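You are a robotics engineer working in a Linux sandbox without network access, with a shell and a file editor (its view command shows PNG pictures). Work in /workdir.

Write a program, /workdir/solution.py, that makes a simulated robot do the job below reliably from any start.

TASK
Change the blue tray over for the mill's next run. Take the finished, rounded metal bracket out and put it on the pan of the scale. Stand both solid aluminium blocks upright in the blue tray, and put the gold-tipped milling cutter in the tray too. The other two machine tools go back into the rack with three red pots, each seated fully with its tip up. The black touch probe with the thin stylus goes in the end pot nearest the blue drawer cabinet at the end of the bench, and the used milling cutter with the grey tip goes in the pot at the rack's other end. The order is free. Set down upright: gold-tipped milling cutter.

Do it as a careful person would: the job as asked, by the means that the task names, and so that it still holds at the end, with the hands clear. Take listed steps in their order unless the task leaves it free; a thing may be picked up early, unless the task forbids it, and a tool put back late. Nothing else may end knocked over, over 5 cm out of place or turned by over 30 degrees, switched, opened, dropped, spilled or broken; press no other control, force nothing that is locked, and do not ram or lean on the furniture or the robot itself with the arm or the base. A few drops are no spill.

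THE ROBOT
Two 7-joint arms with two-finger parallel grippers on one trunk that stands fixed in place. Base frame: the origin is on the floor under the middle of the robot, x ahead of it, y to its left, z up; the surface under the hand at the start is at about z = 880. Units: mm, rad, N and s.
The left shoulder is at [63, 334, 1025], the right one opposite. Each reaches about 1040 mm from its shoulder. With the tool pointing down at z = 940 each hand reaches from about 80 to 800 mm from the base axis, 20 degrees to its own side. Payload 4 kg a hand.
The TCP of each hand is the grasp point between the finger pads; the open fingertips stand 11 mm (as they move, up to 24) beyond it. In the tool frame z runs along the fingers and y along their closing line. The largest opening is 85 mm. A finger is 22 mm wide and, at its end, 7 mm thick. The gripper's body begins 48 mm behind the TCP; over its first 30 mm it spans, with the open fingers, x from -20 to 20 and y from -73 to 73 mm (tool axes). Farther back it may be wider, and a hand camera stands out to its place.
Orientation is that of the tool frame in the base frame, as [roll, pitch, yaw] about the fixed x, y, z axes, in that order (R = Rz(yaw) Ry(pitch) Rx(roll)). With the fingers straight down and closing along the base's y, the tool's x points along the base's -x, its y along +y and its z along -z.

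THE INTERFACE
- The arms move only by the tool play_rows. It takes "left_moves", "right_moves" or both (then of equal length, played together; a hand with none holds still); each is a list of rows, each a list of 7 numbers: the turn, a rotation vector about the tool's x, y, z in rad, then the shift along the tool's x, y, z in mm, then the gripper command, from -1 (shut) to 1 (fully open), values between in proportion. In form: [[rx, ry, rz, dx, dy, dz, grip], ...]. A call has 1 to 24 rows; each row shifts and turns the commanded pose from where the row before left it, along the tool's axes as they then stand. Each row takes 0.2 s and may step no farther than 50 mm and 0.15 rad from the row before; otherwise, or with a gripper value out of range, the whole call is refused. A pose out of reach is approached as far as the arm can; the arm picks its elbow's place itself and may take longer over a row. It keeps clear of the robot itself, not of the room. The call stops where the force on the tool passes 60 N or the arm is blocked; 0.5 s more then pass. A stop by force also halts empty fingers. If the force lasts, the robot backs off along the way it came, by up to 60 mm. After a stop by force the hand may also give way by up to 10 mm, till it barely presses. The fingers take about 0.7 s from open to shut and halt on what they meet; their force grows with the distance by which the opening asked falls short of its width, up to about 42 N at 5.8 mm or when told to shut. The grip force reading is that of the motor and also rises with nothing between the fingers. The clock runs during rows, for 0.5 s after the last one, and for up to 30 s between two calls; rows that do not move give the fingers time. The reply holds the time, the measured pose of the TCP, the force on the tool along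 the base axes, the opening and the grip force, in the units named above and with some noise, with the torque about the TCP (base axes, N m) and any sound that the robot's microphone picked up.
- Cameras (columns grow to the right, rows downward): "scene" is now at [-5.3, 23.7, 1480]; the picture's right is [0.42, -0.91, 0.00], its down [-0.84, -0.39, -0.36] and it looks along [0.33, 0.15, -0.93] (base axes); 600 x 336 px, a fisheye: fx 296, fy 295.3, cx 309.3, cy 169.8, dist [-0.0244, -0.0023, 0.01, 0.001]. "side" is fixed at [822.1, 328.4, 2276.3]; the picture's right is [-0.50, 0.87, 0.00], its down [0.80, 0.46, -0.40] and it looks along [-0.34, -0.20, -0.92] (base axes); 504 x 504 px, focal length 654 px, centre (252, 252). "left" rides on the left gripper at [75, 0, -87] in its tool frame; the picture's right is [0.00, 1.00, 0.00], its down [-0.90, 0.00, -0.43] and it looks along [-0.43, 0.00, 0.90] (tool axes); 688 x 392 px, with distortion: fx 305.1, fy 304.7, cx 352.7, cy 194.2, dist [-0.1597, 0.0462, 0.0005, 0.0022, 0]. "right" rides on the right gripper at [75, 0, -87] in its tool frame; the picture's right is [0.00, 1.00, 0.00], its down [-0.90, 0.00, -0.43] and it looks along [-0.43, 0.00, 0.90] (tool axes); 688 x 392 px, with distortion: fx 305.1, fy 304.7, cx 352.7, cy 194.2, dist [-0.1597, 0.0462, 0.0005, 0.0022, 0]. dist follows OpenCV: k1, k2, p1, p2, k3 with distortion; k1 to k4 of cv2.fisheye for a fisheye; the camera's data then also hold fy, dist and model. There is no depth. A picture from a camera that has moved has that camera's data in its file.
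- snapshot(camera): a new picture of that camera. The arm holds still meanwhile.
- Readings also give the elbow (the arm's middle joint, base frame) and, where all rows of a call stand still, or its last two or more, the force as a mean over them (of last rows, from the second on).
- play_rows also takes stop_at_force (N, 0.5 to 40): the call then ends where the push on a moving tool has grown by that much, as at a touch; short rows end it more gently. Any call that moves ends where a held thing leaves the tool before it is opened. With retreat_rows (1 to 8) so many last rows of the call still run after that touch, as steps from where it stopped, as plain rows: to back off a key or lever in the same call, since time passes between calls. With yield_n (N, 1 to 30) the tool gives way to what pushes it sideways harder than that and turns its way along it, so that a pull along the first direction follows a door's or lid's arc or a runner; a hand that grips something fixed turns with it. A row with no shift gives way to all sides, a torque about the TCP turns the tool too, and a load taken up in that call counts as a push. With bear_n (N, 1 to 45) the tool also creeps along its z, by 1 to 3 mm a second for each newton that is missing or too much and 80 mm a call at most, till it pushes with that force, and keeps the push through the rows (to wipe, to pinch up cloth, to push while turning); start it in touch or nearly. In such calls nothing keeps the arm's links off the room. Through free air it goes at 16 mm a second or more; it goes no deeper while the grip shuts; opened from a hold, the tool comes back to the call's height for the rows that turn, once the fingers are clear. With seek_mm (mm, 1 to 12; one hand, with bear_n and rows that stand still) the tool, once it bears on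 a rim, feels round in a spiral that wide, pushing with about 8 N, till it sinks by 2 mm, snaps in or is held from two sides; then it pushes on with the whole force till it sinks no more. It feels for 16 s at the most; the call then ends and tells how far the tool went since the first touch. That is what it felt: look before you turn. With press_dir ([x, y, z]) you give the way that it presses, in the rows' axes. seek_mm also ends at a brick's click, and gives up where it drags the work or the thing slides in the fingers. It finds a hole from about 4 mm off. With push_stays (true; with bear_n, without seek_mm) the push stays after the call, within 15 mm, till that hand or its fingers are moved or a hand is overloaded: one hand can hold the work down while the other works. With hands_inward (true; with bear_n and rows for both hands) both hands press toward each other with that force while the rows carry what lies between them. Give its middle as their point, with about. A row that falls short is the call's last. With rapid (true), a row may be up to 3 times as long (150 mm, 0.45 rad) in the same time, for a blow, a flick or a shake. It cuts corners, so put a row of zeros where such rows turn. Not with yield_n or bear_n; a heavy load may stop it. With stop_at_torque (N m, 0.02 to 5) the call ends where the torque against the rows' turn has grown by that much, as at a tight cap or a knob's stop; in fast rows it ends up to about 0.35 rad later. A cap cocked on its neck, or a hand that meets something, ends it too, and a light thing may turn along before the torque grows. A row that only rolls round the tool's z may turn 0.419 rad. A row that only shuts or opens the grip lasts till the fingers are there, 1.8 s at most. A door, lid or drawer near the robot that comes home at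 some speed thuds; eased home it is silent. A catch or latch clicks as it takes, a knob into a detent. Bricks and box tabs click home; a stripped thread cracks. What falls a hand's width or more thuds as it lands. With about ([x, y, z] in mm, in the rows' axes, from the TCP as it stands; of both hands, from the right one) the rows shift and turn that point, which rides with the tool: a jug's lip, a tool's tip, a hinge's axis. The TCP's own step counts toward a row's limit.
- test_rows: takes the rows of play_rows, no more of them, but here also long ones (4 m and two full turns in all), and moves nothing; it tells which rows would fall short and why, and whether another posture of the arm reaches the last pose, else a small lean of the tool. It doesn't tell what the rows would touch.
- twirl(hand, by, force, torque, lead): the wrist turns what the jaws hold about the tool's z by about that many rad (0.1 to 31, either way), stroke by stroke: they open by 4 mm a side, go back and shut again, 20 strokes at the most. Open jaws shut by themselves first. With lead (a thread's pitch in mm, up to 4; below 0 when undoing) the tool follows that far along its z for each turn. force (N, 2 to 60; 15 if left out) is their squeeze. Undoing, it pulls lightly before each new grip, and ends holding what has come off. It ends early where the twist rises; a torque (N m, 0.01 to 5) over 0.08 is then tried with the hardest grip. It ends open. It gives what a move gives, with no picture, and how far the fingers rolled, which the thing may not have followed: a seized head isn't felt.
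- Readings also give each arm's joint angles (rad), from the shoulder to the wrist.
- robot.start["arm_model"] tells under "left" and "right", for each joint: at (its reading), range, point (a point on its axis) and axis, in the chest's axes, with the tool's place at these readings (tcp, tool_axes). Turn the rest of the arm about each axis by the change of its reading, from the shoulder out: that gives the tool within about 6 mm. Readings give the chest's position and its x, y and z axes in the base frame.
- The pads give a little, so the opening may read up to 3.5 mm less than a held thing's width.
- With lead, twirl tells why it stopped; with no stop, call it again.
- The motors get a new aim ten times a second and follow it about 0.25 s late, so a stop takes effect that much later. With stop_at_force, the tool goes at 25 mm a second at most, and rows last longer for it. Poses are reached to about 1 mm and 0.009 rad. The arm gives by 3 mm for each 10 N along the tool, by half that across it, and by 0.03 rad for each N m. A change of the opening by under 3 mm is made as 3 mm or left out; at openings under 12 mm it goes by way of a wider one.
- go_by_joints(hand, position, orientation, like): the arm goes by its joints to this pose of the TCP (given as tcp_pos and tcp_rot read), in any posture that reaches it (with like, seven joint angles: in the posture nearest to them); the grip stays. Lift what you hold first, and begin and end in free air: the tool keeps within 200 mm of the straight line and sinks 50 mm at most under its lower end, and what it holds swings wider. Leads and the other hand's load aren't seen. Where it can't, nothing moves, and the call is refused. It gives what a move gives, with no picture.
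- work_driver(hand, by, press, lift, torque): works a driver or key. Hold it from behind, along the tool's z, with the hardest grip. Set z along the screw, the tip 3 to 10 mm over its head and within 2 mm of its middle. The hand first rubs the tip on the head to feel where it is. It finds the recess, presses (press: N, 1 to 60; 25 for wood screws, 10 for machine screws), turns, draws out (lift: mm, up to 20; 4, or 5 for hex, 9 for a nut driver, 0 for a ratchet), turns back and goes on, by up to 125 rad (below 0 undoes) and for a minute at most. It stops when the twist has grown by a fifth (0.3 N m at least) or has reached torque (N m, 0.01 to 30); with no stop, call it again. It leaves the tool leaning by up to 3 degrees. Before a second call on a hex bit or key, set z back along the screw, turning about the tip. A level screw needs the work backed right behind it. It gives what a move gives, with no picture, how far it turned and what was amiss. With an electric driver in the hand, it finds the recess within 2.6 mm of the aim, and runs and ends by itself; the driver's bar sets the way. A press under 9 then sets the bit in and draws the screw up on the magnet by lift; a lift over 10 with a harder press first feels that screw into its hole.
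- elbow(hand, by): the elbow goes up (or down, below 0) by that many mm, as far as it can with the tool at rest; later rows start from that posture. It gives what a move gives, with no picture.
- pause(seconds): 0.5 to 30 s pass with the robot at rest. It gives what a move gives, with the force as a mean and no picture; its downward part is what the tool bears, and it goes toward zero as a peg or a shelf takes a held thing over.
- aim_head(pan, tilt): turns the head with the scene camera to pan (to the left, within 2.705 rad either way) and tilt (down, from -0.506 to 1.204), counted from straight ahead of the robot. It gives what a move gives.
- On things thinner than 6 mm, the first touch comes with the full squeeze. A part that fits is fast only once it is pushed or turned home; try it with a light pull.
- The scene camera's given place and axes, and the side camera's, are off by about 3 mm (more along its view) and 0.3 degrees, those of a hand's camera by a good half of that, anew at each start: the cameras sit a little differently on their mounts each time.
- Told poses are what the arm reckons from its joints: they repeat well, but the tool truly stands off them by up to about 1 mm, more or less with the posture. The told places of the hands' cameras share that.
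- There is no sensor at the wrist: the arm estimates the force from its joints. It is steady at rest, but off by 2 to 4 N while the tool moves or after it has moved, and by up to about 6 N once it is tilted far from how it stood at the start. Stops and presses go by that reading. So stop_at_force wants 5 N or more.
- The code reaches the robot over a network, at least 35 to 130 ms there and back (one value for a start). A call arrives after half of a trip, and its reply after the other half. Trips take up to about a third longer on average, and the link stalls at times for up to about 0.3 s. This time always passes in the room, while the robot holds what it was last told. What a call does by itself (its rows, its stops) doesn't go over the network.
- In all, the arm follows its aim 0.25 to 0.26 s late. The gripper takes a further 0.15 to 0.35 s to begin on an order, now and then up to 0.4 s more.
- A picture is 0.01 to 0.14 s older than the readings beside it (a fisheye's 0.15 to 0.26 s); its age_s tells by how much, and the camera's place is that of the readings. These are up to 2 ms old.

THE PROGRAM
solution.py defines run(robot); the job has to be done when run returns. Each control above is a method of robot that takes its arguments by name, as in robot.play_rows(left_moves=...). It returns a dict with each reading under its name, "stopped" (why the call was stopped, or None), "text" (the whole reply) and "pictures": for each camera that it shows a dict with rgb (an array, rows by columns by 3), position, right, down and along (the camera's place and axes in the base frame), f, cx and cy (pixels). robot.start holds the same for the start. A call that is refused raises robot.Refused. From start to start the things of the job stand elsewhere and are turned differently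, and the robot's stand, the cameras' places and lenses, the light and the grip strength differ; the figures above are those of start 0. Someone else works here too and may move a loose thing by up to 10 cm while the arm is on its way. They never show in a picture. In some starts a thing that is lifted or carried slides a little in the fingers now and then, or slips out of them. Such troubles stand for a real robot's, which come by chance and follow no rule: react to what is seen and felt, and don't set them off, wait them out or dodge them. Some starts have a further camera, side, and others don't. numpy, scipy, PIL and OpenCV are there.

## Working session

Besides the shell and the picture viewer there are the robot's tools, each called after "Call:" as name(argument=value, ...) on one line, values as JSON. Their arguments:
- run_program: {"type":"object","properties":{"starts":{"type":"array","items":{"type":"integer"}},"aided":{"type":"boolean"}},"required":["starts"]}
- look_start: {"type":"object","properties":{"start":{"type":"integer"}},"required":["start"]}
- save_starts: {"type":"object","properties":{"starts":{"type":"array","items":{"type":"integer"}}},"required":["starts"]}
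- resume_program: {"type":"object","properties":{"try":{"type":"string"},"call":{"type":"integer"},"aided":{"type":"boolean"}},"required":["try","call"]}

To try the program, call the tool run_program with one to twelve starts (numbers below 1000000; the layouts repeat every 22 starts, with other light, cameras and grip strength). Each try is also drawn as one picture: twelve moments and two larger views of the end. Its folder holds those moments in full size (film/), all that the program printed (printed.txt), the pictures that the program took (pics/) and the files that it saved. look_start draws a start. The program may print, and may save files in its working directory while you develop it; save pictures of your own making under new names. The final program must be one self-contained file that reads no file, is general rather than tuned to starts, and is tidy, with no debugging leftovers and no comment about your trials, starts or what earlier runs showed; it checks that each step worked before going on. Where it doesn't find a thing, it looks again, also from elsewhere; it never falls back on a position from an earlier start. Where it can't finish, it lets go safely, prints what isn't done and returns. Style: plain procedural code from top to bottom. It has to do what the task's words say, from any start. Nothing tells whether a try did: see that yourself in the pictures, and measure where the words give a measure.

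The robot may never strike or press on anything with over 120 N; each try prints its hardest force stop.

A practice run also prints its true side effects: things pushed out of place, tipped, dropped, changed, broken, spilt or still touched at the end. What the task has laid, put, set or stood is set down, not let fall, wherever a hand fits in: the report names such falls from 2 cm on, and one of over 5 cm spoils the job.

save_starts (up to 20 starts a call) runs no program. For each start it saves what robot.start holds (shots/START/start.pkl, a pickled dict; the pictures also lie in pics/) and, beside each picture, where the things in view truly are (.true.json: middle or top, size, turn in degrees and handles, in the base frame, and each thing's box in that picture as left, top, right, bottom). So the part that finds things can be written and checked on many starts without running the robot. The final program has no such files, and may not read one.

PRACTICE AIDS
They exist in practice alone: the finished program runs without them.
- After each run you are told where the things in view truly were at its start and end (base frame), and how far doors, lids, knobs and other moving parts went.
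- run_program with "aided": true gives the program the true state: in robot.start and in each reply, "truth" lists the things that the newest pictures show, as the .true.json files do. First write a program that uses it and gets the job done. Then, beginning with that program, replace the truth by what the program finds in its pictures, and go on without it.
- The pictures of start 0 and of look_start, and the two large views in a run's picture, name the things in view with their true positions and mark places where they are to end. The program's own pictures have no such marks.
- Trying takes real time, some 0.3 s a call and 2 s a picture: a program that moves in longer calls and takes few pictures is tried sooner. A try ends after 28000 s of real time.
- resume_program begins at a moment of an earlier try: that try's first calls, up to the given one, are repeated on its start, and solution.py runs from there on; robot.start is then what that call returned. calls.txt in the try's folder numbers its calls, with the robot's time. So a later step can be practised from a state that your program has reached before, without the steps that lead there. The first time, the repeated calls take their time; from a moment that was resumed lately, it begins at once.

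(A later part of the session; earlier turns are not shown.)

Call:
run_program(starts=[408,409,410,411,412,413,414,415], aided=true)

```text
start 408: the program ran to its end; ended at 2440 s after 909 calls; force stops 0; side effects: none; picture: runs/023_start408/film.png
truly, at the start (base frame, mm): milled bracket middle [507.0, -100.0, 932.0], turned 90.0 degrees; parts scale pan top [517.0, 430.0, 985.0], turned 90.0 degrees; aluminium block middle [329.0, -21.0, 930.0], turned -88.0 degrees; parts tray top [507.0, -100.0, 884.0], turned 92.0 degrees; aluminium block middle [317.0, 166.0, 930.0], turned 133.0 degrees; used milling cutter middle [727.0, -6.0, 951.0], turned -27.0 degrees; right tool rack pot top [240.0, 20.0, 892.0], turned 90.0 degrees; touch probe middle [660.0, 124.0, 958.0], turned 46.0 degrees; left tool rack pot top [240.0, -220.0, 892.0], turned 90.0 degrees; gold-tipped milling cutter middle [240.0, -100.0, 964.0], turned 90.0 degrees; parts tray middle [507.0, -100.0, 910.0], turned 92.0 degrees; oil brush middle [280.0, -450.0, 979.0], turned 90.0 degrees; parts scale middle [537.0, 430.0, 1090.0], turned 90.0 degrees; brush pot middle [280.0, -450.0, 935.0], turned 90.0 degrees; oil dish middle [450.0, -430.0, 898.0], turned 90.0 degrees
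truly, at the end (base frame, mm): milled bracket middle [516.0, 409.0, 1033.0], turned 93.0 degrees; parts scale pan top [512.0, 420.0, 985.0], turned 93.0 degrees; aluminium block middle [510.0, -200.0, 934.0], turned 2.0 degrees; parts tray top [505.0, -101.0, 884.0], turned 92.0 degrees; aluminium block middle [502.0, -4.0, 934.0], turned -177.0 degrees; used milling cutter middle [240.0, 22.0, 964.0], turned 148.0 degrees; right tool rack pot top [240.0, 20.0, 892.0], turned 90.0 degrees; touch probe middle [240.0, -222.0, 971.0], turned 142.0 degrees; left tool rack pot top [240.0, -220.0, 892.0], turned 90.0 degrees; gold-tipped milling cutter middle [467.0, -105.0, 955.0], turned -91.0 degrees; measuring jug middle [300.0, -650.0, 952.0], turned 110.0 degrees; oil brush middle [280.0, -450.0, 979.0], turned 90.0 degrees; lid middle [310.0, -860.0, 1063.0], turned 90.0 degrees; brush pot middle [280.0, -450.0, 935.0], turned 90.0 degrees; coolant concentrate bottle middle [310.0, -860.0, 974.0], turned 90.0 degrees
truly, parts that move: height gauge slider slides from 0 (shut) to 160 (open) mm: 2.3 at the start, 2.3 to 2.3 on the way, 2.3 at the end; parts scale tare button slides from 0 (shut) to 2 (open) mm: -0 at the start, -0 to -0 on the way, -0 at the end
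995    !! stop hoist stopped in row 13 (left hand): the held thing left the tool; the commanded pose is now the measured one
2235    !! stop move stopped in row 7 (left hand): the held thing left the tool; the commanded pose is now the measured one
2235    !! lost second block [398.85 143.49 962.69  -0.01  -0.01  -0.01]
The tray is changed over.
sim 2440 s, real 2975 s, 147 pictures brl fir sel usr usr usl usl usl usl usl usl usr prr prr gol gor gol gor gol sel sel sel sel sel gol sel sel usr gor

start 409: the program ran to its end; ended at 2481 s after 802 calls; force stops 0; side effects: probe is still touched; probe was dropped, not set down; picture: runs/023_start409/film.png
truly, at the start (base frame, mm): milled bracket middle [574.0, -250.0, 932.0], turned 90.0 degrees; parts scale pan top [584.0, 280.0, 985.0], turned 90.0 degrees; aluminium block middle [336.0, 109.0, 930.0], turned -56.0 degrees; parts tray top [574.0, -250.0, 884.0], turned 92.0 degrees; aluminium block middle [544.0, -7.0, 930.0], turned -145.0 degrees; used milling cutter middle [764.0, -119.0, 951.0], turned -105.0 degrees; right tool rack pot top [290.0, -130.0, 892.0], turned 90.0 degrees; touch probe middle [744.0, 53.0, 958.0], turned 124.0 degrees; left tool rack pot top [290.0, -370.0, 892.0], turned 90.0 degrees; gold-tipped milling cutter middle [290.0, -250.0, 964.0], turned 90.0 degrees; parts tray middle [574.0, -250.0, 910.0], turned 92.0 degrees; parts scale middle [604.0, 280.0, 1090.0], turned 90.0 degrees; oil brush middle [330.0, -600.0, 979.0], turned 90.0 degrees; brush pot middle [330.0, -600.0, 935.0], turned 90.0 degrees; oil dish middle [500.0, -580.0, 898.0], turned 90.0 degrees
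truly, at the end (base frame, mm): milled bracket middle [604.0, 217.0, 1033.0], turned -121.0 degrees; parts scale pan top [584.0, 280.0, 985.0], turned 90.0 degrees; aluminium block middle [580.0, -343.0, 934.0], turned 2.0 degrees; parts tray top [577.0, -250.0, 884.0], turned 92.0 degrees; aluminium block middle [572.0, -152.0, 934.0], turned -178.0 degrees; used milling cutter middle [289.0, -131.0, 964.0], turned 169.0 degrees; right tool rack pot top [290.0, -130.0, 892.0], turned 90.0 degrees; touch probe middle [120.0, -279.0, 765.0], turned -9.0 degrees; left tool rack pot top [290.0, -370.0, 892.0], turned 90.0 degrees; gold-tipped milling cutter middle [537.0, -254.0, 955.0], turned 41.0 degrees; oil brush middle [330.0, -600.0, 979.0], turned 90.0 degrees; brush pot middle [330.0, -600.0, 935.0], turned 90.0 degrees; measuring jug middle [350.0, -800.0, 952.0], turned 110.0 degrees
truly, parts that move: height gauge slider slides from 0 (shut) to 160 (open) mm: 2.3 at the start, 2.3 to 2.3 on the way, 2.3 at the end; parts scale tare button slides from 0 (shut) to 2 (open) mm: -0 at the start, -0 to -0 on the way, -0 at the end; height gauge power button slides from 0 (shut) to 4 (open) mm: -0 at the start, -0 to -0 on the way, -0 at the end
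322    !! stop move stopped in row 7 (right hand): the held thing left the tool; the commanded pose is now the measured one
322    !! lost used [ 765.45 -117.49  947.41   -0.     -0.      0.  ]
326    !! lost used [400.24 -65.21 946.23  -0.84  -0.07  -0.05]
1751    !! missing ['probe']
1763    !! missing ['probe']
1786    !! missing ['probe']
1798    !! missing ['probe']
1815    !! missing ['probe']
1834    !! missing ['probe']
Not done: probe
sim 2481 s, real 3184 s, 125 pictures brr fir ser usr usr usr usr usr usr usr usr prr gol gor gol usr

start 410: the program ran to its end; ended at 3331 s after 1097 calls; force stops 0; side effects: none; picture: runs/023_start410/film.png
truly, at the start (base frame, mm): milled bracket middle [675.0, -200.0, 932.0], turned 90.0 degrees; parts scale pan top [685.0, 330.0, 985.0], turned 90.0 degrees; aluminium block middle [421.0, 115.0, 930.0], turned 91.0 degrees; parts tray top [675.0, -200.0, 884.0], turned 92.0 degrees; aluminium block middle [563.0, 37.0, 930.0], turned 85.0 degrees; used milling cutter middle [906.0, -171.0, 951.0], turned -116.0 degrees; right tool rack pot top [390.0, -80.0, 892.0], turned 90.0 degrees; touch probe middle [853.0, -45.0, 958.0], turned -139.0 degrees; left tool rack pot top [390.0, -320.0, 892.0], turned 90.0 degrees; gold-tipped milling cutter middle [390.0, -200.0, 964.0], turned 90.0 degrees; oil brush middle [430.0, -550.0, 979.0], turned 90.0 degrees; parts tray middle [675.0, -200.0, 910.0], turned 92.0 degrees; brush pot middle [430.0, -550.0, 935.0], turned 90.0 degrees; parts scale middle [705.0, 330.0, 1090.0], turned 90.0 degrees
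truly, at the end (base frame, mm): milled bracket middle [716.0, 279.0, 1033.0], turned 60.0 degrees; parts scale pan top [685.0, 330.0, 985.0], turned 90.0 degrees; aluminium block middle [665.0, -293.0, 934.0], turned 177.0 degrees; aluminium block middle [677.0, -104.0, 934.0], turned 2.0 degrees; used milling cutter middle [495.0, -411.0, 906.0], turned 59.0 degrees; right tool rack pot top [390.0, -80.0, 892.0], turned 90.0 degrees; touch probe middle [392.0, -320.0, 971.0], turned -127.0 degrees; left tool rack pot top [390.0, -320.0, 892.0], turned 90.0 degrees; gold-tipped milling cutter middle [638.0, -203.0, 955.0], turned 92.0 degrees; oil brush middle [430.0, -550.0, 979.0], turned 90.0 degrees; brush pot middle [430.0, -550.0, 935.0], turned 90.0 degrees
truly, parts that move: height gauge slider slides from 0 (shut) to 160 (open) mm: 2.3 at the start, 2.3 to 2.3 on the way, 2.3 at the end; parts scale tare button slides from 0 (shut) to 2 (open) mm: -0 at the start, -0 to -0 on the way, -0 at the end
2001    !! missing ['first block']
2019    !! missing ['first block']
2049    !! missing ['first block']
2067    !! missing ['first block']
2091    !! missing ['first block']
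2222    !! missing ['first block']
2412    !! stop move stopped in row 7 (left hand): the held thing left the tool; the commanded pose is now the measured one
2412    !! lost gold [ 392.32 -199.62  969.1     0.      0.     -0.01]
2413    !! stop move stopped in row 5 (left hand): the held thing left the tool; the commanded pose is now the measured one
2413    !! lost gold [ 473.47 -240.32  975.3     0.      0.      0.  ]
2986    !! stop move stopped in row 6 (right hand): the held thing left the tool; the commanded pose is now the measured one
2986    !! lost used [505.07 -60.36 973.4    1.71   0.29  -0.01]
3261    !! stop hoist stopped in row 9 (right hand): the held thing left the tool; the commanded pose is now the measured one
Not done: used
sim 3331 s, real 4235 s, 174 pictures prr prl prl prl prl prr prl prl prl usr usr usl usl usr fil fir brr brl ser gol gor usl prl usl usr usr usr usr usr usr

start 411: the program ran to its end; ended at 623 s after 250 calls; force stops 0; side effects: probe is still touched; new cutter was dropped, not set down; probe was dropped, not set down; picture: runs/023_start411/film.png
truly, at the start (base frame, mm): milled bracket middle [470.0, -150.0, 932.0], turned 90.0 degrees; parts scale pan top [480.0, 380.0, 985.0], turned 90.0 degrees; aluminium block middle [255.0, 115.0, 930.0], turned 90.0 degrees; parts tray top [470.0, -150.0, 884.0], turned 92.0 degrees; aluminium block middle [425.0, 115.0, 930.0], turned 90.0 degrees; used milling cutter middle [650.0, -100.0, 951.0], turned 90.0 degrees; right tool rack pot top [240.0, -30.0, 892.0], turned 90.0 degrees; touch probe middle [605.0, 115.0, 958.0], turned 90.0 degrees; left tool rack pot top [240.0, -270.0, 892.0], turned 90.0 degrees; gold-tipped milling cutter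 middle [240.0, -150.0, 964.0], turned 90.0 degrees; parts tray middle [470.0, -150.0, 910.0], turned 92.0 degrees; parts scale middle [500.0, 380.0, 1090.0], turned 90.0 degrees; oil brush middle [280.0, -500.0, 979.0], turned 90.0 degrees; brush pot middle [280.0, -500.0, 935.0], turned 90.0 degrees; oil dish middle [450.0, -480.0, 898.0], turned 90.0 degrees
truly, at the end (base frame, mm): milled bracket middle [478.0, 365.0, 1033.0], turned 90.0 degrees; parts scale pan top [480.0, 380.0, 985.0], turned 90.0 degrees; aluminium block middle [468.0, -50.0, 934.0], turned 2.0 degrees; parts tray top [470.0, -150.0, 884.0], turned 92.0 degrees; aluminium block middle [482.0, -241.0, 934.0], turned 2.0 degrees; used milling cutter middle [240.0, -31.0, 964.0], turned 70.0 degrees; right tool rack pot top [240.0, -30.0, 892.0], turned 90.0 degrees; touch probe middle [51.0, -167.0, 765.0], turned -41.0 degrees; left tool rack pot top [240.0, -270.0, 892.0], turned 90.0 degrees; gold-tipped milling cutter middle [473.0, -148.0, 955.0], turned 97.0 degrees; oil brush middle [280.0, -500.0, 979.0], turned 90.0 degrees; measuring jug middle [300.0, -700.0, 952.0], turned 110.0 degrees; brush pot middle [280.0, -500.0, 935.0], turned 90.0 degrees; lid middle [310.0, -910.0, 1063.0], turned 90.0 degrees
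truly, parts that move: height gauge slider slides from 0 (shut) to 160 (open) mm: 0.5 at the start, 0.5 to 0.5 on the way, 0.5 at the end; parts scale tare button slides from 0 (shut) to 2 (open) mm: -0 at the start, -0 to -0 on the way, -0 at the end
Not done: probe
sim 623 s, real 975 s, 48 pictures brl fir ser usr usl prr prr prr prr gor

start 412: the program ran to its end; ended at 1358 s after 490 calls; force stops 0; side effects: none; picture: runs/023_start412/film.png
truly, at the start (base frame, mm): milled bracket middle [527.0, -50.0, 932.0], turned 90.0 degrees; parts scale pan top [537.0, 480.0, 985.0], turned 90.0 degrees; aluminium block middle [291.0, 416.0, 930.0], turned 124.0 degrees; parts tray top [527.0, -50.0, 884.0], turned 92.0 degrees; aluminium block middle [499.0, 242.0, 930.0], turned 27.0 degrees; used milling cutter middle [755.0, 21.0, 951.0], turned 103.0 degrees; right tool rack pot top [240.0, 70.0, 892.0], turned 90.0 degrees; touch probe middle [671.0, 275.0, 958.0], turned 179.0 degrees; left tool rack pot top [240.0, -170.0, 892.0], turned 90.0 degrees; gold-tipped milling cutter middle [240.0, -50.0, 964.0], turned 90.0 degrees; parts tray middle [527.0, -50.0, 910.0], turned 92.0 degrees; oil brush middle [280.0, -400.0, 979.0], turned 90.0 degrees; brush pot middle [280.0, -400.0, 935.0], turned 90.0 degrees; oil dish middle [450.0, -380.0, 898.0], turned 90.0 degrees
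truly, at the end (base frame, mm): milled bracket middle [541.0, 480.0, 1033.0], turned 91.0 degrees; parts scale pan top [537.0, 480.0, 985.0], turned 90.0 degrees; aluminium block middle [523.0, 46.0, 934.0], turned 2.0 degrees; aluminium block middle [532.0, -150.0, 934.0], turned 2.0 degrees; used milling cutter middle [238.0, 70.0, 964.0], turned 19.0 degrees; right tool rack pot top [240.0, 70.0, 892.0], turned 90.0 degrees; touch probe middle [241.0, -169.0, 971.0], turned -76.0 degrees; left tool rack pot top [240.0, -170.0, 892.0], turned 90.0 degrees; gold-tipped milling cutter middle [488.0, -54.0, 955.0], turned -39.0 degrees; lid middle [310.0, -810.0, 1063.0], turned 90.0 degrees; measuring jug middle [300.0, -600.0, 952.0], turned 110.0 degrees; oil brush middle [280.0, -400.0, 979.0], turned 90.0 degrees; coolant concentrate bottle middle [310.0, -810.0, 974.0], turned 90.0 degrees; brush pot middle [280.0, -400.0, 935.0], turned 90.0 degrees
truly, parts that move: height gauge slider slides from 0 (shut) to 160 (open) mm: 2.3 at the start, 2.3 to 2.3 on the way, 2.3 at the end; parts scale tare button slides from 0 (shut) to 2 (open) mm: -0 at the start, -0 to -0 on the way, -0 at the end
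The tray is changed over.
sim 1358 s, real 1977 s, 83 pictures brl fil usl usr usl sel ser gol gor gor prl prr prl

start 413: the program ran to its end; ended at 1589 s after 550 calls; force stops 0; side effects: none; picture: runs/023_start413/film.png
truly, at the start (base frame, mm): milled bracket middle [567.0, -200.0, 932.0], turned 90.0 degrees; parts scale pan top [577.0, 330.0, 985.0], turned 90.0 degrees; aluminium block middle [290.0, 139.0, 930.0], turned 43.0 degrees; parts tray top [567.0, -200.0, 884.0], turned 92.0 degrees; aluminium block middle [454.0, 65.0, 930.0], turned -179.0 degrees; used milling cutter middle [753.0, -130.0, 951.0], turned -178.0 degrees; right tool rack pot top [290.0, -80.0, 892.0], turned 90.0 degrees; touch probe middle [641.0, 62.0, 958.0], turned 169.0 degrees; left tool rack pot top [290.0, -320.0, 892.0], turned 90.0 degrees; gold-tipped milling cutter middle [290.0, -200.0, 964.0], turned 90.0 degrees; parts scale middle [597.0, 330.0, 1090.0], turned 90.0 degrees; parts tray middle [567.0, -200.0, 910.0], turned 92.0 degrees; oil brush middle [330.0, -550.0, 979.0], turned 90.0 degrees
truly, at the end (base frame, mm): milled bracket middle [582.0, 331.0, 1033.0], turned -90.0 degrees; parts scale pan top [577.0, 330.0, 985.0], turned 90.0 degrees; aluminium block middle [563.0, -101.0, 934.0], turned 2.0 degrees; aluminium block middle [569.0, -295.0, 934.0], turned -178.0 degrees; used milling cutter middle [290.0, -81.0, 964.0], turned -19.0 degrees; right tool rack pot top [290.0, -80.0, 892.0], turned 90.0 degrees; touch probe middle [291.0, -320.0, 971.0], turned 123.0 degrees; left tool rack pot top [290.0, -320.0, 892.0], turned 90.0 degrees; gold-tipped milling cutter middle [531.0, -199.0, 955.0], turned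 -3.0 degrees; oil brush middle [330.0, -550.0, 979.0], turned 90.0 degrees; brush pot middle [330.0, -550.0, 935.0], turned 90.0 degrees; measuring jug middle [350.0, -750.0, 952.0], turned 110.0 degrees
truly, parts that move: height gauge slider slides from 0 (shut) to 160 (open) mm: 2.3 at the start, 2.3 to 2.3 on the way, 2.3 at the end; parts scale tare button slides from 0 (shut) to 2 (open) mm: -0 at the start, -0 to -0 on the way, -0 at the end
The tray is changed over.
sim 1589 s, real 2164 s, 90 pictures brl fir ser usr usl usl prl prl prl gor gol gol

start 414: the program ran to its end; ended at 900 s after 324 calls; force stops 0; side effects: none; picture: runs/023_start414/film.png
truly, at the start (base frame, mm): milled bracket middle [522.0, -100.0, 932.0], turned 90.0 degrees; parts scale pan top [532.0, 430.0, 985.0], turned 90.0 degrees; aluminium block middle [249.0, 231.0, 930.0], turned -73.0 degrees; parts tray top [522.0, -100.0, 884.0], turned 92.0 degrees; aluminium block middle [407.0, 169.0, 930.0], turned -172.0 degrees; used milling cutter middle [701.0, 28.0, 951.0], turned -180.0 degrees; right tool rack pot top [240.0, 20.0, 892.0], turned 90.0 degrees; touch probe middle [630.0, 146.0, 958.0], turned -62.0 degrees; left tool rack pot top [240.0, -220.0, 892.0], turned 90.0 degrees; gold-tipped milling cutter middle [240.0, -100.0, 964.0], turned 90.0 degrees; parts scale middle [552.0, 430.0, 1090.0], turned 90.0 degrees; parts tray middle [522.0, -100.0, 910.0], turned 92.0 degrees; oil brush middle [280.0, -450.0, 979.0], turned 90.0 degrees; brush pot middle [280.0, -450.0, 935.0], turned 90.0 degrees; oil dish middle [450.0, -430.0, 898.0], turned 90.0 degrees
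truly, at the end (base frame, mm): milled bracket middle [531.0, 418.0, 1033.0], turned 121.0 degrees; parts scale pan top [532.0, 430.0, 985.0], turned 90.0 degrees; aluminium block middle [528.0, -196.0, 934.0], turned -178.0 degrees; aluminium block middle [518.0, -3.0, 934.0], turned -177.0 degrees; used milling cutter middle [239.0, 20.0, 964.0], turned 118.0 degrees; right tool rack pot top [240.0, 20.0, 892.0], turned 90.0 degrees; touch probe middle [239.0, -220.0, 971.0], turned 54.0 degrees; left tool rack pot top [240.0, -220.0, 892.0], turned 90.0 degrees; gold-tipped milling cutter middle [481.0, -100.0, 955.0], turned 53.0 degrees; measuring jug middle [300.0, -650.0, 952.0], turned 110.0 degrees; oil brush middle [280.0, -450.0, 979.0], turned 90.0 degrees; lid middle [310.0, -860.0, 1063.0], turned 90.0 degrees; brush pot middle [280.0, -450.0, 935.0], turned 90.0 degrees; coolant concentrate bottle middle [310.0, -860.0, 974.0], turned 90.0 degrees
truly, parts that move: parts scale tare button slides from 0 (shut) to 2 (open) mm: -0 at the start, -0 to -0 on the way, -0 at the end
The tray is changed over.
sim 900 s, real 1354 s, 60 pictures brl fil ser usl prr prr gor gor gor gol

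start 415: the program ran to its end; ended at 1564 s after 566 calls; force stops 0; side effects: spilled 6 ml or g; something was spilt; picture: runs/023_start415/film.png
truly, at the start (base frame, mm): milled bracket middle [470.0, -49.0, 932.0], turned 90.0 degrees; parts scale pan top [480.0, 481.0, 985.0], turned 90.0 degrees; aluminium block middle [223.0, 323.0, 930.0], turned 84.0 degrees; parts tray top [470.0, -49.0, 884.0], turned 92.0 degrees; aluminium block middle [373.0, 195.0, 930.0], turned 35.0 degrees; used milling cutter middle [737.0, -49.0, 951.0], turned -13.0 degrees; right tool rack pot top [240.0, -30.0, 892.0], turned 90.0 degrees; touch probe middle [650.0, 139.0, 958.0], turned 35.0 degrees; left tool rack pot top [240.0, -270.0, 892.0], turned 90.0 degrees; gold-tipped milling cutter middle [240.0, -150.0, 964.0], turned 90.0 degrees; oil brush middle [280.0, -500.0, 979.0], turned 90.0 degrees; brush pot middle [280.0, -500.0, 935.0], turned 90.0 degrees; oil dish middle [450.0, -480.0, 898.0], turned 90.0 degrees; parts tray middle [470.0, -49.0, 910.0], turned 92.0 degrees; parts scale middle [500.0, 481.0, 1090.0], turned 90.0 degrees
truly, at the end (base frame, mm): milled bracket middle [481.0, 474.0, 1033.0], turned 91.0 degrees; parts scale pan top [480.0, 481.0, 985.0], turned 90.0 degrees; aluminium block middle [468.0, 49.0, 934.0], turned 3.0 degrees; aluminium block middle [477.0, -147.0, 934.0], turned 2.0 degrees; used milling cutter middle [240.0, -30.0, 964.0], turned 28.0 degrees; right tool rack pot top [240.0, -30.0, 892.0], turned 90.0 degrees; touch probe middle [240.0, -272.0, 971.0], turned 21.0 degrees; left tool rack pot top [240.0, -270.0, 892.0], turned 90.0 degrees; gold-tipped milling cutter middle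 [469.0, -49.0, 955.0], turned 59.0 degrees; oil brush middle [280.0, -500.0, 979.0], turned 90.0 degrees; measuring jug middle [300.0, -700.0, 952.0], turned 110.0 degrees; brush pot middle [280.0, -500.0, 935.0], turned 90.0 degrees; lid middle [310.0, -910.0, 1063.0], turned 90.0 degrees
truly, parts that move: height gauge slider slides from 0 (shut) to 160 (open) mm: 2.3 at the start, 2.3 to 2.3 on the way, 2.3 at the end; parts scale tare button slides from 0 (shut) to 2 (open) mm: -0 at the start, -0 to -0 on the way, -0 at the end
The tray is changed over.
sim 1564 s, real 2197 s, 95 pictures brl fir sel usr usr usl usr usr usl usl usl prr prr prr gor gor gol usl
```

```bash
cd /workdir; ls; ls dev; wc -l dev/*.py; cat dev/build.sh; cat /tmp/dr.sh; cat /tmp/lg.sh
```

```text
__pycache__
dev
dev_v14
dev_v19
dev_v21
pics
runs
shots
solution.py
start0
aid1.py
base0.py
build.sh
cam.py
ex1.py
ex2.py
ex3.py
ex_pinch.py
kin.py
layouts.py
p0_dev.py
p1_head.py
p2_plan.py
p2b_choose.py
p3_truth.py
p3a_looks.py
p3b_see.py
p3c_find.py
p4_move.py
p5_job.py
p8_drop.py
p9_dev.py
    67 dev/aid1.py
    26 dev/base0.py
    37 dev/cam.py
    18 dev/ex1.py
    25 dev/ex2.py
    16 dev/ex3.py
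    46 dev/ex_pinch.py
    21 dev/kin.py
    20 dev/layouts.py
    45 dev/p0_dev.py
   122 dev/p1_head.py
   437 dev/p2_plan.py
   137 dev/p2b_choose.py
    47 dev/p3_truth.py
   108 dev/p3a_looks.py
   239 dev/p3b_see.py
   198 dev/p3c_find.py
    75 dev/p4_move.py
   240 dev/p5_job.py
    29 dev/p8_drop.py
     9 dev/p9_dev.py
  1962 total
cd /workdir/dev; cat p1_head.py p0_dev.py p2_plan.py p2b_choose.py p3a_looks.py p3b_see.py p4_move.py p3c_find.py p5_job.py p9_dev.py > ../solution.py; python3 -m py_compile ../solution.py
for r in /workdir/runs/$1; do echo "--- $(basename $r)"; grep ' dropped \| == \(used\|probe\|gold\).*None\| swing \| hoist \| fallen ' $r/log.txt | grep -v '!! stop' | sed 's/  */ /g; s/\[ /[/g; s/ lean//; s/ None merit//; s/score //; s/share //; s/stopped in row.*/STOP/' | awk '$2=="fallen"{if($4>0.3) print $1,$2,$3,$4,$5,$(NF-3),$(NF-2),$(NF-1),$NF; next} $2=="hoist"{print $1,$2,$(NF-2),$(NF-1),$NF; next} $2=="swing"{print $1,$2,$3,$4,$10,$11,$(NF-3),$(NF-2),$(NF-1),$NF; next} $2=="=="{printf "%s ", $1"="substr($3,1,1) substr($4,1,1); next} {print}' | cut -c1-160; done
# lg.sh run from to name
awk -v a=$2 -v b=$3 '$1>=a && $1<=b' /workdir/runs/$1/log.txt | grep -v ' also \|closer look\|!! stop\|^[0-9]* *pic .* scene' | awk -v n="$4" '!/ (near|far|discover) [a-z]+ (block )?score/ || $0 ~ n' | grep -v ' near ' | sed 's/stopped in row \([0-9]*\) ([a-z]* hand): \(.\{22\}\).*/STOP\1 \2/; s/  */ /g; s/\[ /[/g' | cut -c1-150
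```

```bash
cd /workdir/dev; cat p1_head.py p0_dev.py
```

```text
"""Change the blue tray over: bracket onto the scale, blocks and gold cutter into the tray, other tools into the rack.

Lengths are in mm, angles in rad, places in the base frame. A thing is a dict: its kind and the pose of its foot
(x, y, z, yaw, tilt, roll), with xy, z and yaw also by name.
"""
from itertools import product

import cv2
import numpy as np
from scipy.spatial.transform import Rotation, Slerp

HANDS = ("left", "right")
UP = np.array([0.0, 0.0, 1.0])
BENCH = 880.0
TRAY_FLOOR = BENCH + 4
POT_FLOOR = BENCH + 13
POT_RIM = BENCH + 46
PAN = BENCH + 105
POT_PITCH = 120.0

# Bulk of each kind in its own axes: middle x, y, half length, half width, corner radius, bottom, top.
HOLDER = [(0, 0, 23, 23, 23, 0, 32), (0, 0, 31.5, 31.5, 31.5, 32, 53), (0, 0, 20, 20, 20, 53, 95)]
BULK = {
    "scale": [(30, 0, 170, 160, 0, 0, 104), (-142, 0, 14, 18, 0, 0, 320), (-140, 0, 20, 90, 0, 312, 418)],
    "tray": [(0, 100.5, 154, 4, 0, 0, 60), (0, -100.5, 154, 4, 0, 0, 60),
             (150.5, 0, 4, 104, 0, 0, 60), (-150.5, 0, 4, 104, 0, 0, 60)],
    "rack": [(0, 0, 190, 50, 0, 0, 10)] + [(x, 0, 36.5, 36.5, 36.5, 10, 45) for x in (-POT_PITCH, 0, POT_PITCH)],
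    "bracket": [(0, 0, 64, 33, 0, 0, 22), (0, 0, 60, 18, 0, 22, 46), (30, 0, 30, 8, 0, 46, 72),
                (42, 0, 13, 8, 0, 72, 91)],
    "block": [(0, 0, 65, 35, 0, 0, 100)],
    "gold": HOLDER + [(0, 0, 7, 7, 7, 95, 142)],
    "used": HOLDER + [(0, 0, 7, 7, 7, 95, 142)],
    "probe": HOLDER + [(0, 0, 16, 16, 16, 95, 120), (0, 0, 2, 2, 2, 120, 156)],
}
TOOLS = ("gold", "used", "probe")
HEAD_MAST = (0, 0, 0, 55, 45, 30, 800, 1560)
CLUTTER_TOP = BENCH + 215
FAR_CLUTTER_TOP = BENCH + 400

# Balls that cover the hand behind its fingers, in tool axes: x, y, z, radius.
HAND_BALLS = np.array([
    (0, 0, -68, 20), (0, 0, -108, 40), (0, 0, -145, 42), (0, 0, -185, 42), (0, 0, -225, 42), (0, 0, -268, 48),
    (80, 0, -92, 26), (64, 24, -136, 30), (64, -24, -136, 30), (-40, 0, -86, 20), (-40, 0, -112, 20),
    (0, 52, -80, 21), (0, -52, -80, 21)], float)

# Ways to take each kind: lean of the hand from straight down, grip point along the thing's x and over its foot, cost.
SLANTED = [(0.62, 0, 85, 6), (0.78, 0, 84, 8), (0.95, 0, 84, 11), (1.15, 0, 83, 15)]
GRIPS = {
    "block": [(0.0, 0, 78, 0), (0.26, 0, 79, 3), (0.52, 0, 81, 6), (0.68, 0, 86, 9)],
    "bracket": [(0.0, 8, 77, 0), (0.26, 8, 78, 3), (0.52, 8, 79, 6), (0.78, 8, 80, 9)],
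    "gold": SLANTED + [(0.0, 0, 99, 25), (0.35, 0, 97, 25)],
    "used": SLANTED + [(0.0, 0, 99, 25), (0.35, 0, 97, 25)],
    "probe": SLANTED,
}
NECK = 85.0
DRAG_GRIPS = [*product([12.0], (0.95, 0.6, 0.15, -0.25)), *product([NECK], (-0.45, -0.8, -1.1))]
SPINE_RADII = np.array([25, 30, 35, 30, 25, 22, 15, 10])
HOIST = 110.0
HANGING_TILT = 0.55
HEADROOM = {"block": 28.0, "bracket": 22.0, "gold": 20.0, "used": 20.0, "probe": 20.0}
CURVE = np.linspace(0, 1, 21)[:, None]
STANDOFF = 105.0
RELEASE = 22.0
LEAST_MARGIN = 8.0
VIA_SPREAD = np.array([0.3, 0.25, 0.3, 0.25, 0.2, 0.2, 0.1])
WEIGHT = {"block": 24.5, "bracket": 10.5, "gold": 9.0, "used": 9.0, "probe": 9.0}
WIDTH = {"block": 70.0, "bracket": 16.0, "gold": 42.0, "used": 42.0, "probe": 42.0}

# Weights of the links in N: the joints that each lies between (7 is the TCP), how far along, and the weight.
LINK_WEIGHTS = [(1, 3, 0.24, 11.4), (1, 3, 0.78, 11.4), (3, 5, 0.24, 9.1), (3, 5, 0.87, 6.6),
                (5, 7, 0.15, 6.6), (5, 7, 0.44, 4.9), (5, 7, 0.68, 9.8)]
TORQUE_LIMITS = np.array([34.3, 34.3, 34.3, 34.3, 8.0, 8.0, 8.0])

# Where each kind belongs: the thing that takes it, the height of its foot, and spots on that thing with their cost.
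HOMES = {
    "bracket": ("scale", PAN, [(0, 0, 0), (0, -55, 2), (22, -55, 3), (-22, -55, 3)]),
    "block": ("tray", TRAY_FLOOR, [(u, v, abs(v) / 4) for u in (-97, 97) for v in (0, -14, 14)]),
    "gold": ("tray", TRAY_FLOOR, [(0, 0, 0), (0, -40, 2), (0, 40, 2)]),
    "probe": ("rack", POT_FLOOR, [(-POT_PITCH, 0, 0)]),
    "used": ("rack", POT_FLOOR, [(POT_PITCH, 0, 0)]),
}
BLOCKS = ("first block", "second block")
ORDER = ("bracket", *BLOCKS, "used", "probe", "gold")
PAN_HALF = np.array([110.0, 148.0])
TRAY_HALF = np.array([150.0, 100.0])
POTS_HALF = np.array([150.0, 30.0])
FAIR_MERIT = -4.0
MOST_TRANSFERS = 30

# For each kind: the spacing of the places tried in a picture, and the score from which a fit is believed.
SEARCH_STEP = {"scale": 16, "tray": 16, "rack": 16, "block": 10, "bracket": 8, "gold": 6, "used": 6, "probe": 6}
SURE = {"scale": 0.42, "tray": 0.48, "rack": 0.42, "block": 0.5, "bracket": 0.33, "gold": 0.42, "used": 0.42,
        "probe": 0.41}
NAMES = ("scale", "tray", "rack", "gold", "probe", *BLOCKS, "used", "bracket")
WORKSPACE = np.array([[580.0, 0.0], [430.0, 850.0]])
FIXTURES = ("scale", "rack")
LOOKOUTS = np.array(list(product((420.0, 780.0), (-420.0, 0.0, 380.0))))
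STRAY = 130.0
PIVOT = 70.0
SLIGHT_TILT = 0.1
MOST_TILT = 0.5
CLEAR_SCORE = 0.56
SURE_COCKED = 0.48
SURE_FALLEN = 0.3
SURE_EDGES = 0.12

# Ways in which a dropped tool may rest: its tilt, and the height of its lowest point over the support.
COCKED = list(product((0.0, 0.17, 0.34), (0, 15, 33)))
FALLEN = list(product((1.83, 1.52, 1.2, 0.9, 0.6), [0]))
WOOD = np.array([0.15, 0.0, -0.2])
FOCUS = np.array([-97.0, 0.0, 273.0])

now = {}
arms = {}
world = {}
landmarks = {}
wood_hues = {camera: np.zeros((40, 3)) for camera in (*HANDS, "scene")}
ruled_out = {name: [] for name in NAMES}
given_up = set()
setbacks = {hand: [] for hand in HANDS}
attempts = {name: 0 for name in ORDER}
grip_order = {hand: 1.0 for hand in HANDS}


import pickle, time
np.set_printoptions(precision=2, suppress=True, linewidth=220)
DATA, LOG = [], []
def log(*a):
    line = ' '.join(str(x) for x in a); LOG.append('%.0f %s' % (now.get('time', 0), line))
    if '!!' in line: print(LOG[-1][:150])
def st(h, tag):
    log('    ', tag, pose_of(h)[0], 'F', now[h + '_force'], 'w', now[h + '_gripper_width'], now[h + '_grip_force'], now['stopped'] or '', now.get('sound') or '')
    if now['stopped'] and 'as much as' not in now['stopped']: log('   !! stop', tag, now['stopped'])
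def record(camera):
    import inspect
    pic = {k: v for k, v in now['pictures'][camera].items() if k != 'rgb'}
    pic['png'] = cv2.imencode('.png', np.ascontiguousarray(now['pictures'][camera]['rgb']))[1]
    f = inspect.stack()[2]; tag = f.function + ' ' + str(f.frame.f_locals.get('name', '') if f.function != 'survey' else '')
    log('  pic', len(DATA), camera, tag)
    DATA.append(dict(tag=tag.strip(), cam=camera, now={k: v for k, v in now.items() if k not in ('pictures', 'text', 'truth')}, pic=pic, truth=now.get('truth'), world=dict(world), grip=dict(grip_order)))
def note(what, name, fit):
    if fit['score'] == -1: return log('    ', what, name, 'nothing')
    W = true_world(now['truth']) if now.get('truth') else {}
    e = [fit['pose'][:3] - W[m]['pose'][:3] for m in W if kind_of(m) == kind_of(name)]
    log('    ', what, name, 'score %.2f share %.2f' % (fit['score'], fit['share']), fit['pose'], *(['err', min(e, key=np.linalg.norm)] if e else []))
def true_world(tr):
    W = {}; pots = {}; blocks = []
    for t in tr:
        n = t['name']; p = np.array(t.get('centre', t.get('top'))[:2], float); y = np.radians(t.get('yaw', 0)); z = t.get('foot_top_z', [880])[0]; tilt = np.radians(t.get('tilt', 0))
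        if n == 'milled bracket': W['bracket'] = make_thing('bracket', *p, z, y - np.pi, tilt)
        elif n == 'aluminium block': blocks.append(make_thing('block', *p, z, y, tilt))
        elif n == 'parts scale pan': W['scale'] = make_thing('scale', *p, 880., y - np.pi / 2)
        elif n == 'parts tray': W['tray'] = make_thing('tray', *p, 880., y)
        elif n == 'touch probe': W['probe'] = make_thing('probe', *p, z, 0, tilt)
        elif n == 'used milling cutter': W['used'] = make_thing('used', *p, z, 0, tilt)
        elif n == 'gold-tipped milling cutter': W['gold'] = make_thing('gold', *p, z, 0, tilt)
        elif 'rack pot' in n: pots[n[0]] = p
    if pots: W['rack'] = make_thing('rack', *np.mean([p + [0, 120 if k == 'l' else -120] for k, p in pots.items()], 0), 880., np.pi / 2)
    pairs = sorted((np.linalg.norm(b['xy'] - world[n]['xy']) if n in world else 130, i, n) for i, b in enumerate(blocks) for n in BLOCKS)
    taken = set()
    for d, i, n in pairs:
        if i not in taken and n not in W: W[n] = blocks[i]; taken.add(i)
    return W
def log_plan(plan):
    t = world[plan['name']]
    if stands(t): log('==', plan['name'], plan['hand'], 'lean', GRIPS[t['kind']][plan['grip'] // (12 if plan['name'] in TOOLS else 2)][0], np.r_[plan['route'][11, :3], plan['route'][-1, :4]].round(1), 'merit %.0f' % plan['merit'])
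    else: log('==', plan['name'], plan['hand'], 'neck' if plan['grip'] < 40 else 'shank', [int(i) for i in (np.unravel_index(plan['grip'], (4, 5, 2)) if plan['grip'] < 40 else np.unravel_index(plan['grip'] - 40, (7, 7, 2)))], (plan['route'][1] - plan['route'][0])[:4].round(1), 'merit %.0f' % plan['merit'])
```

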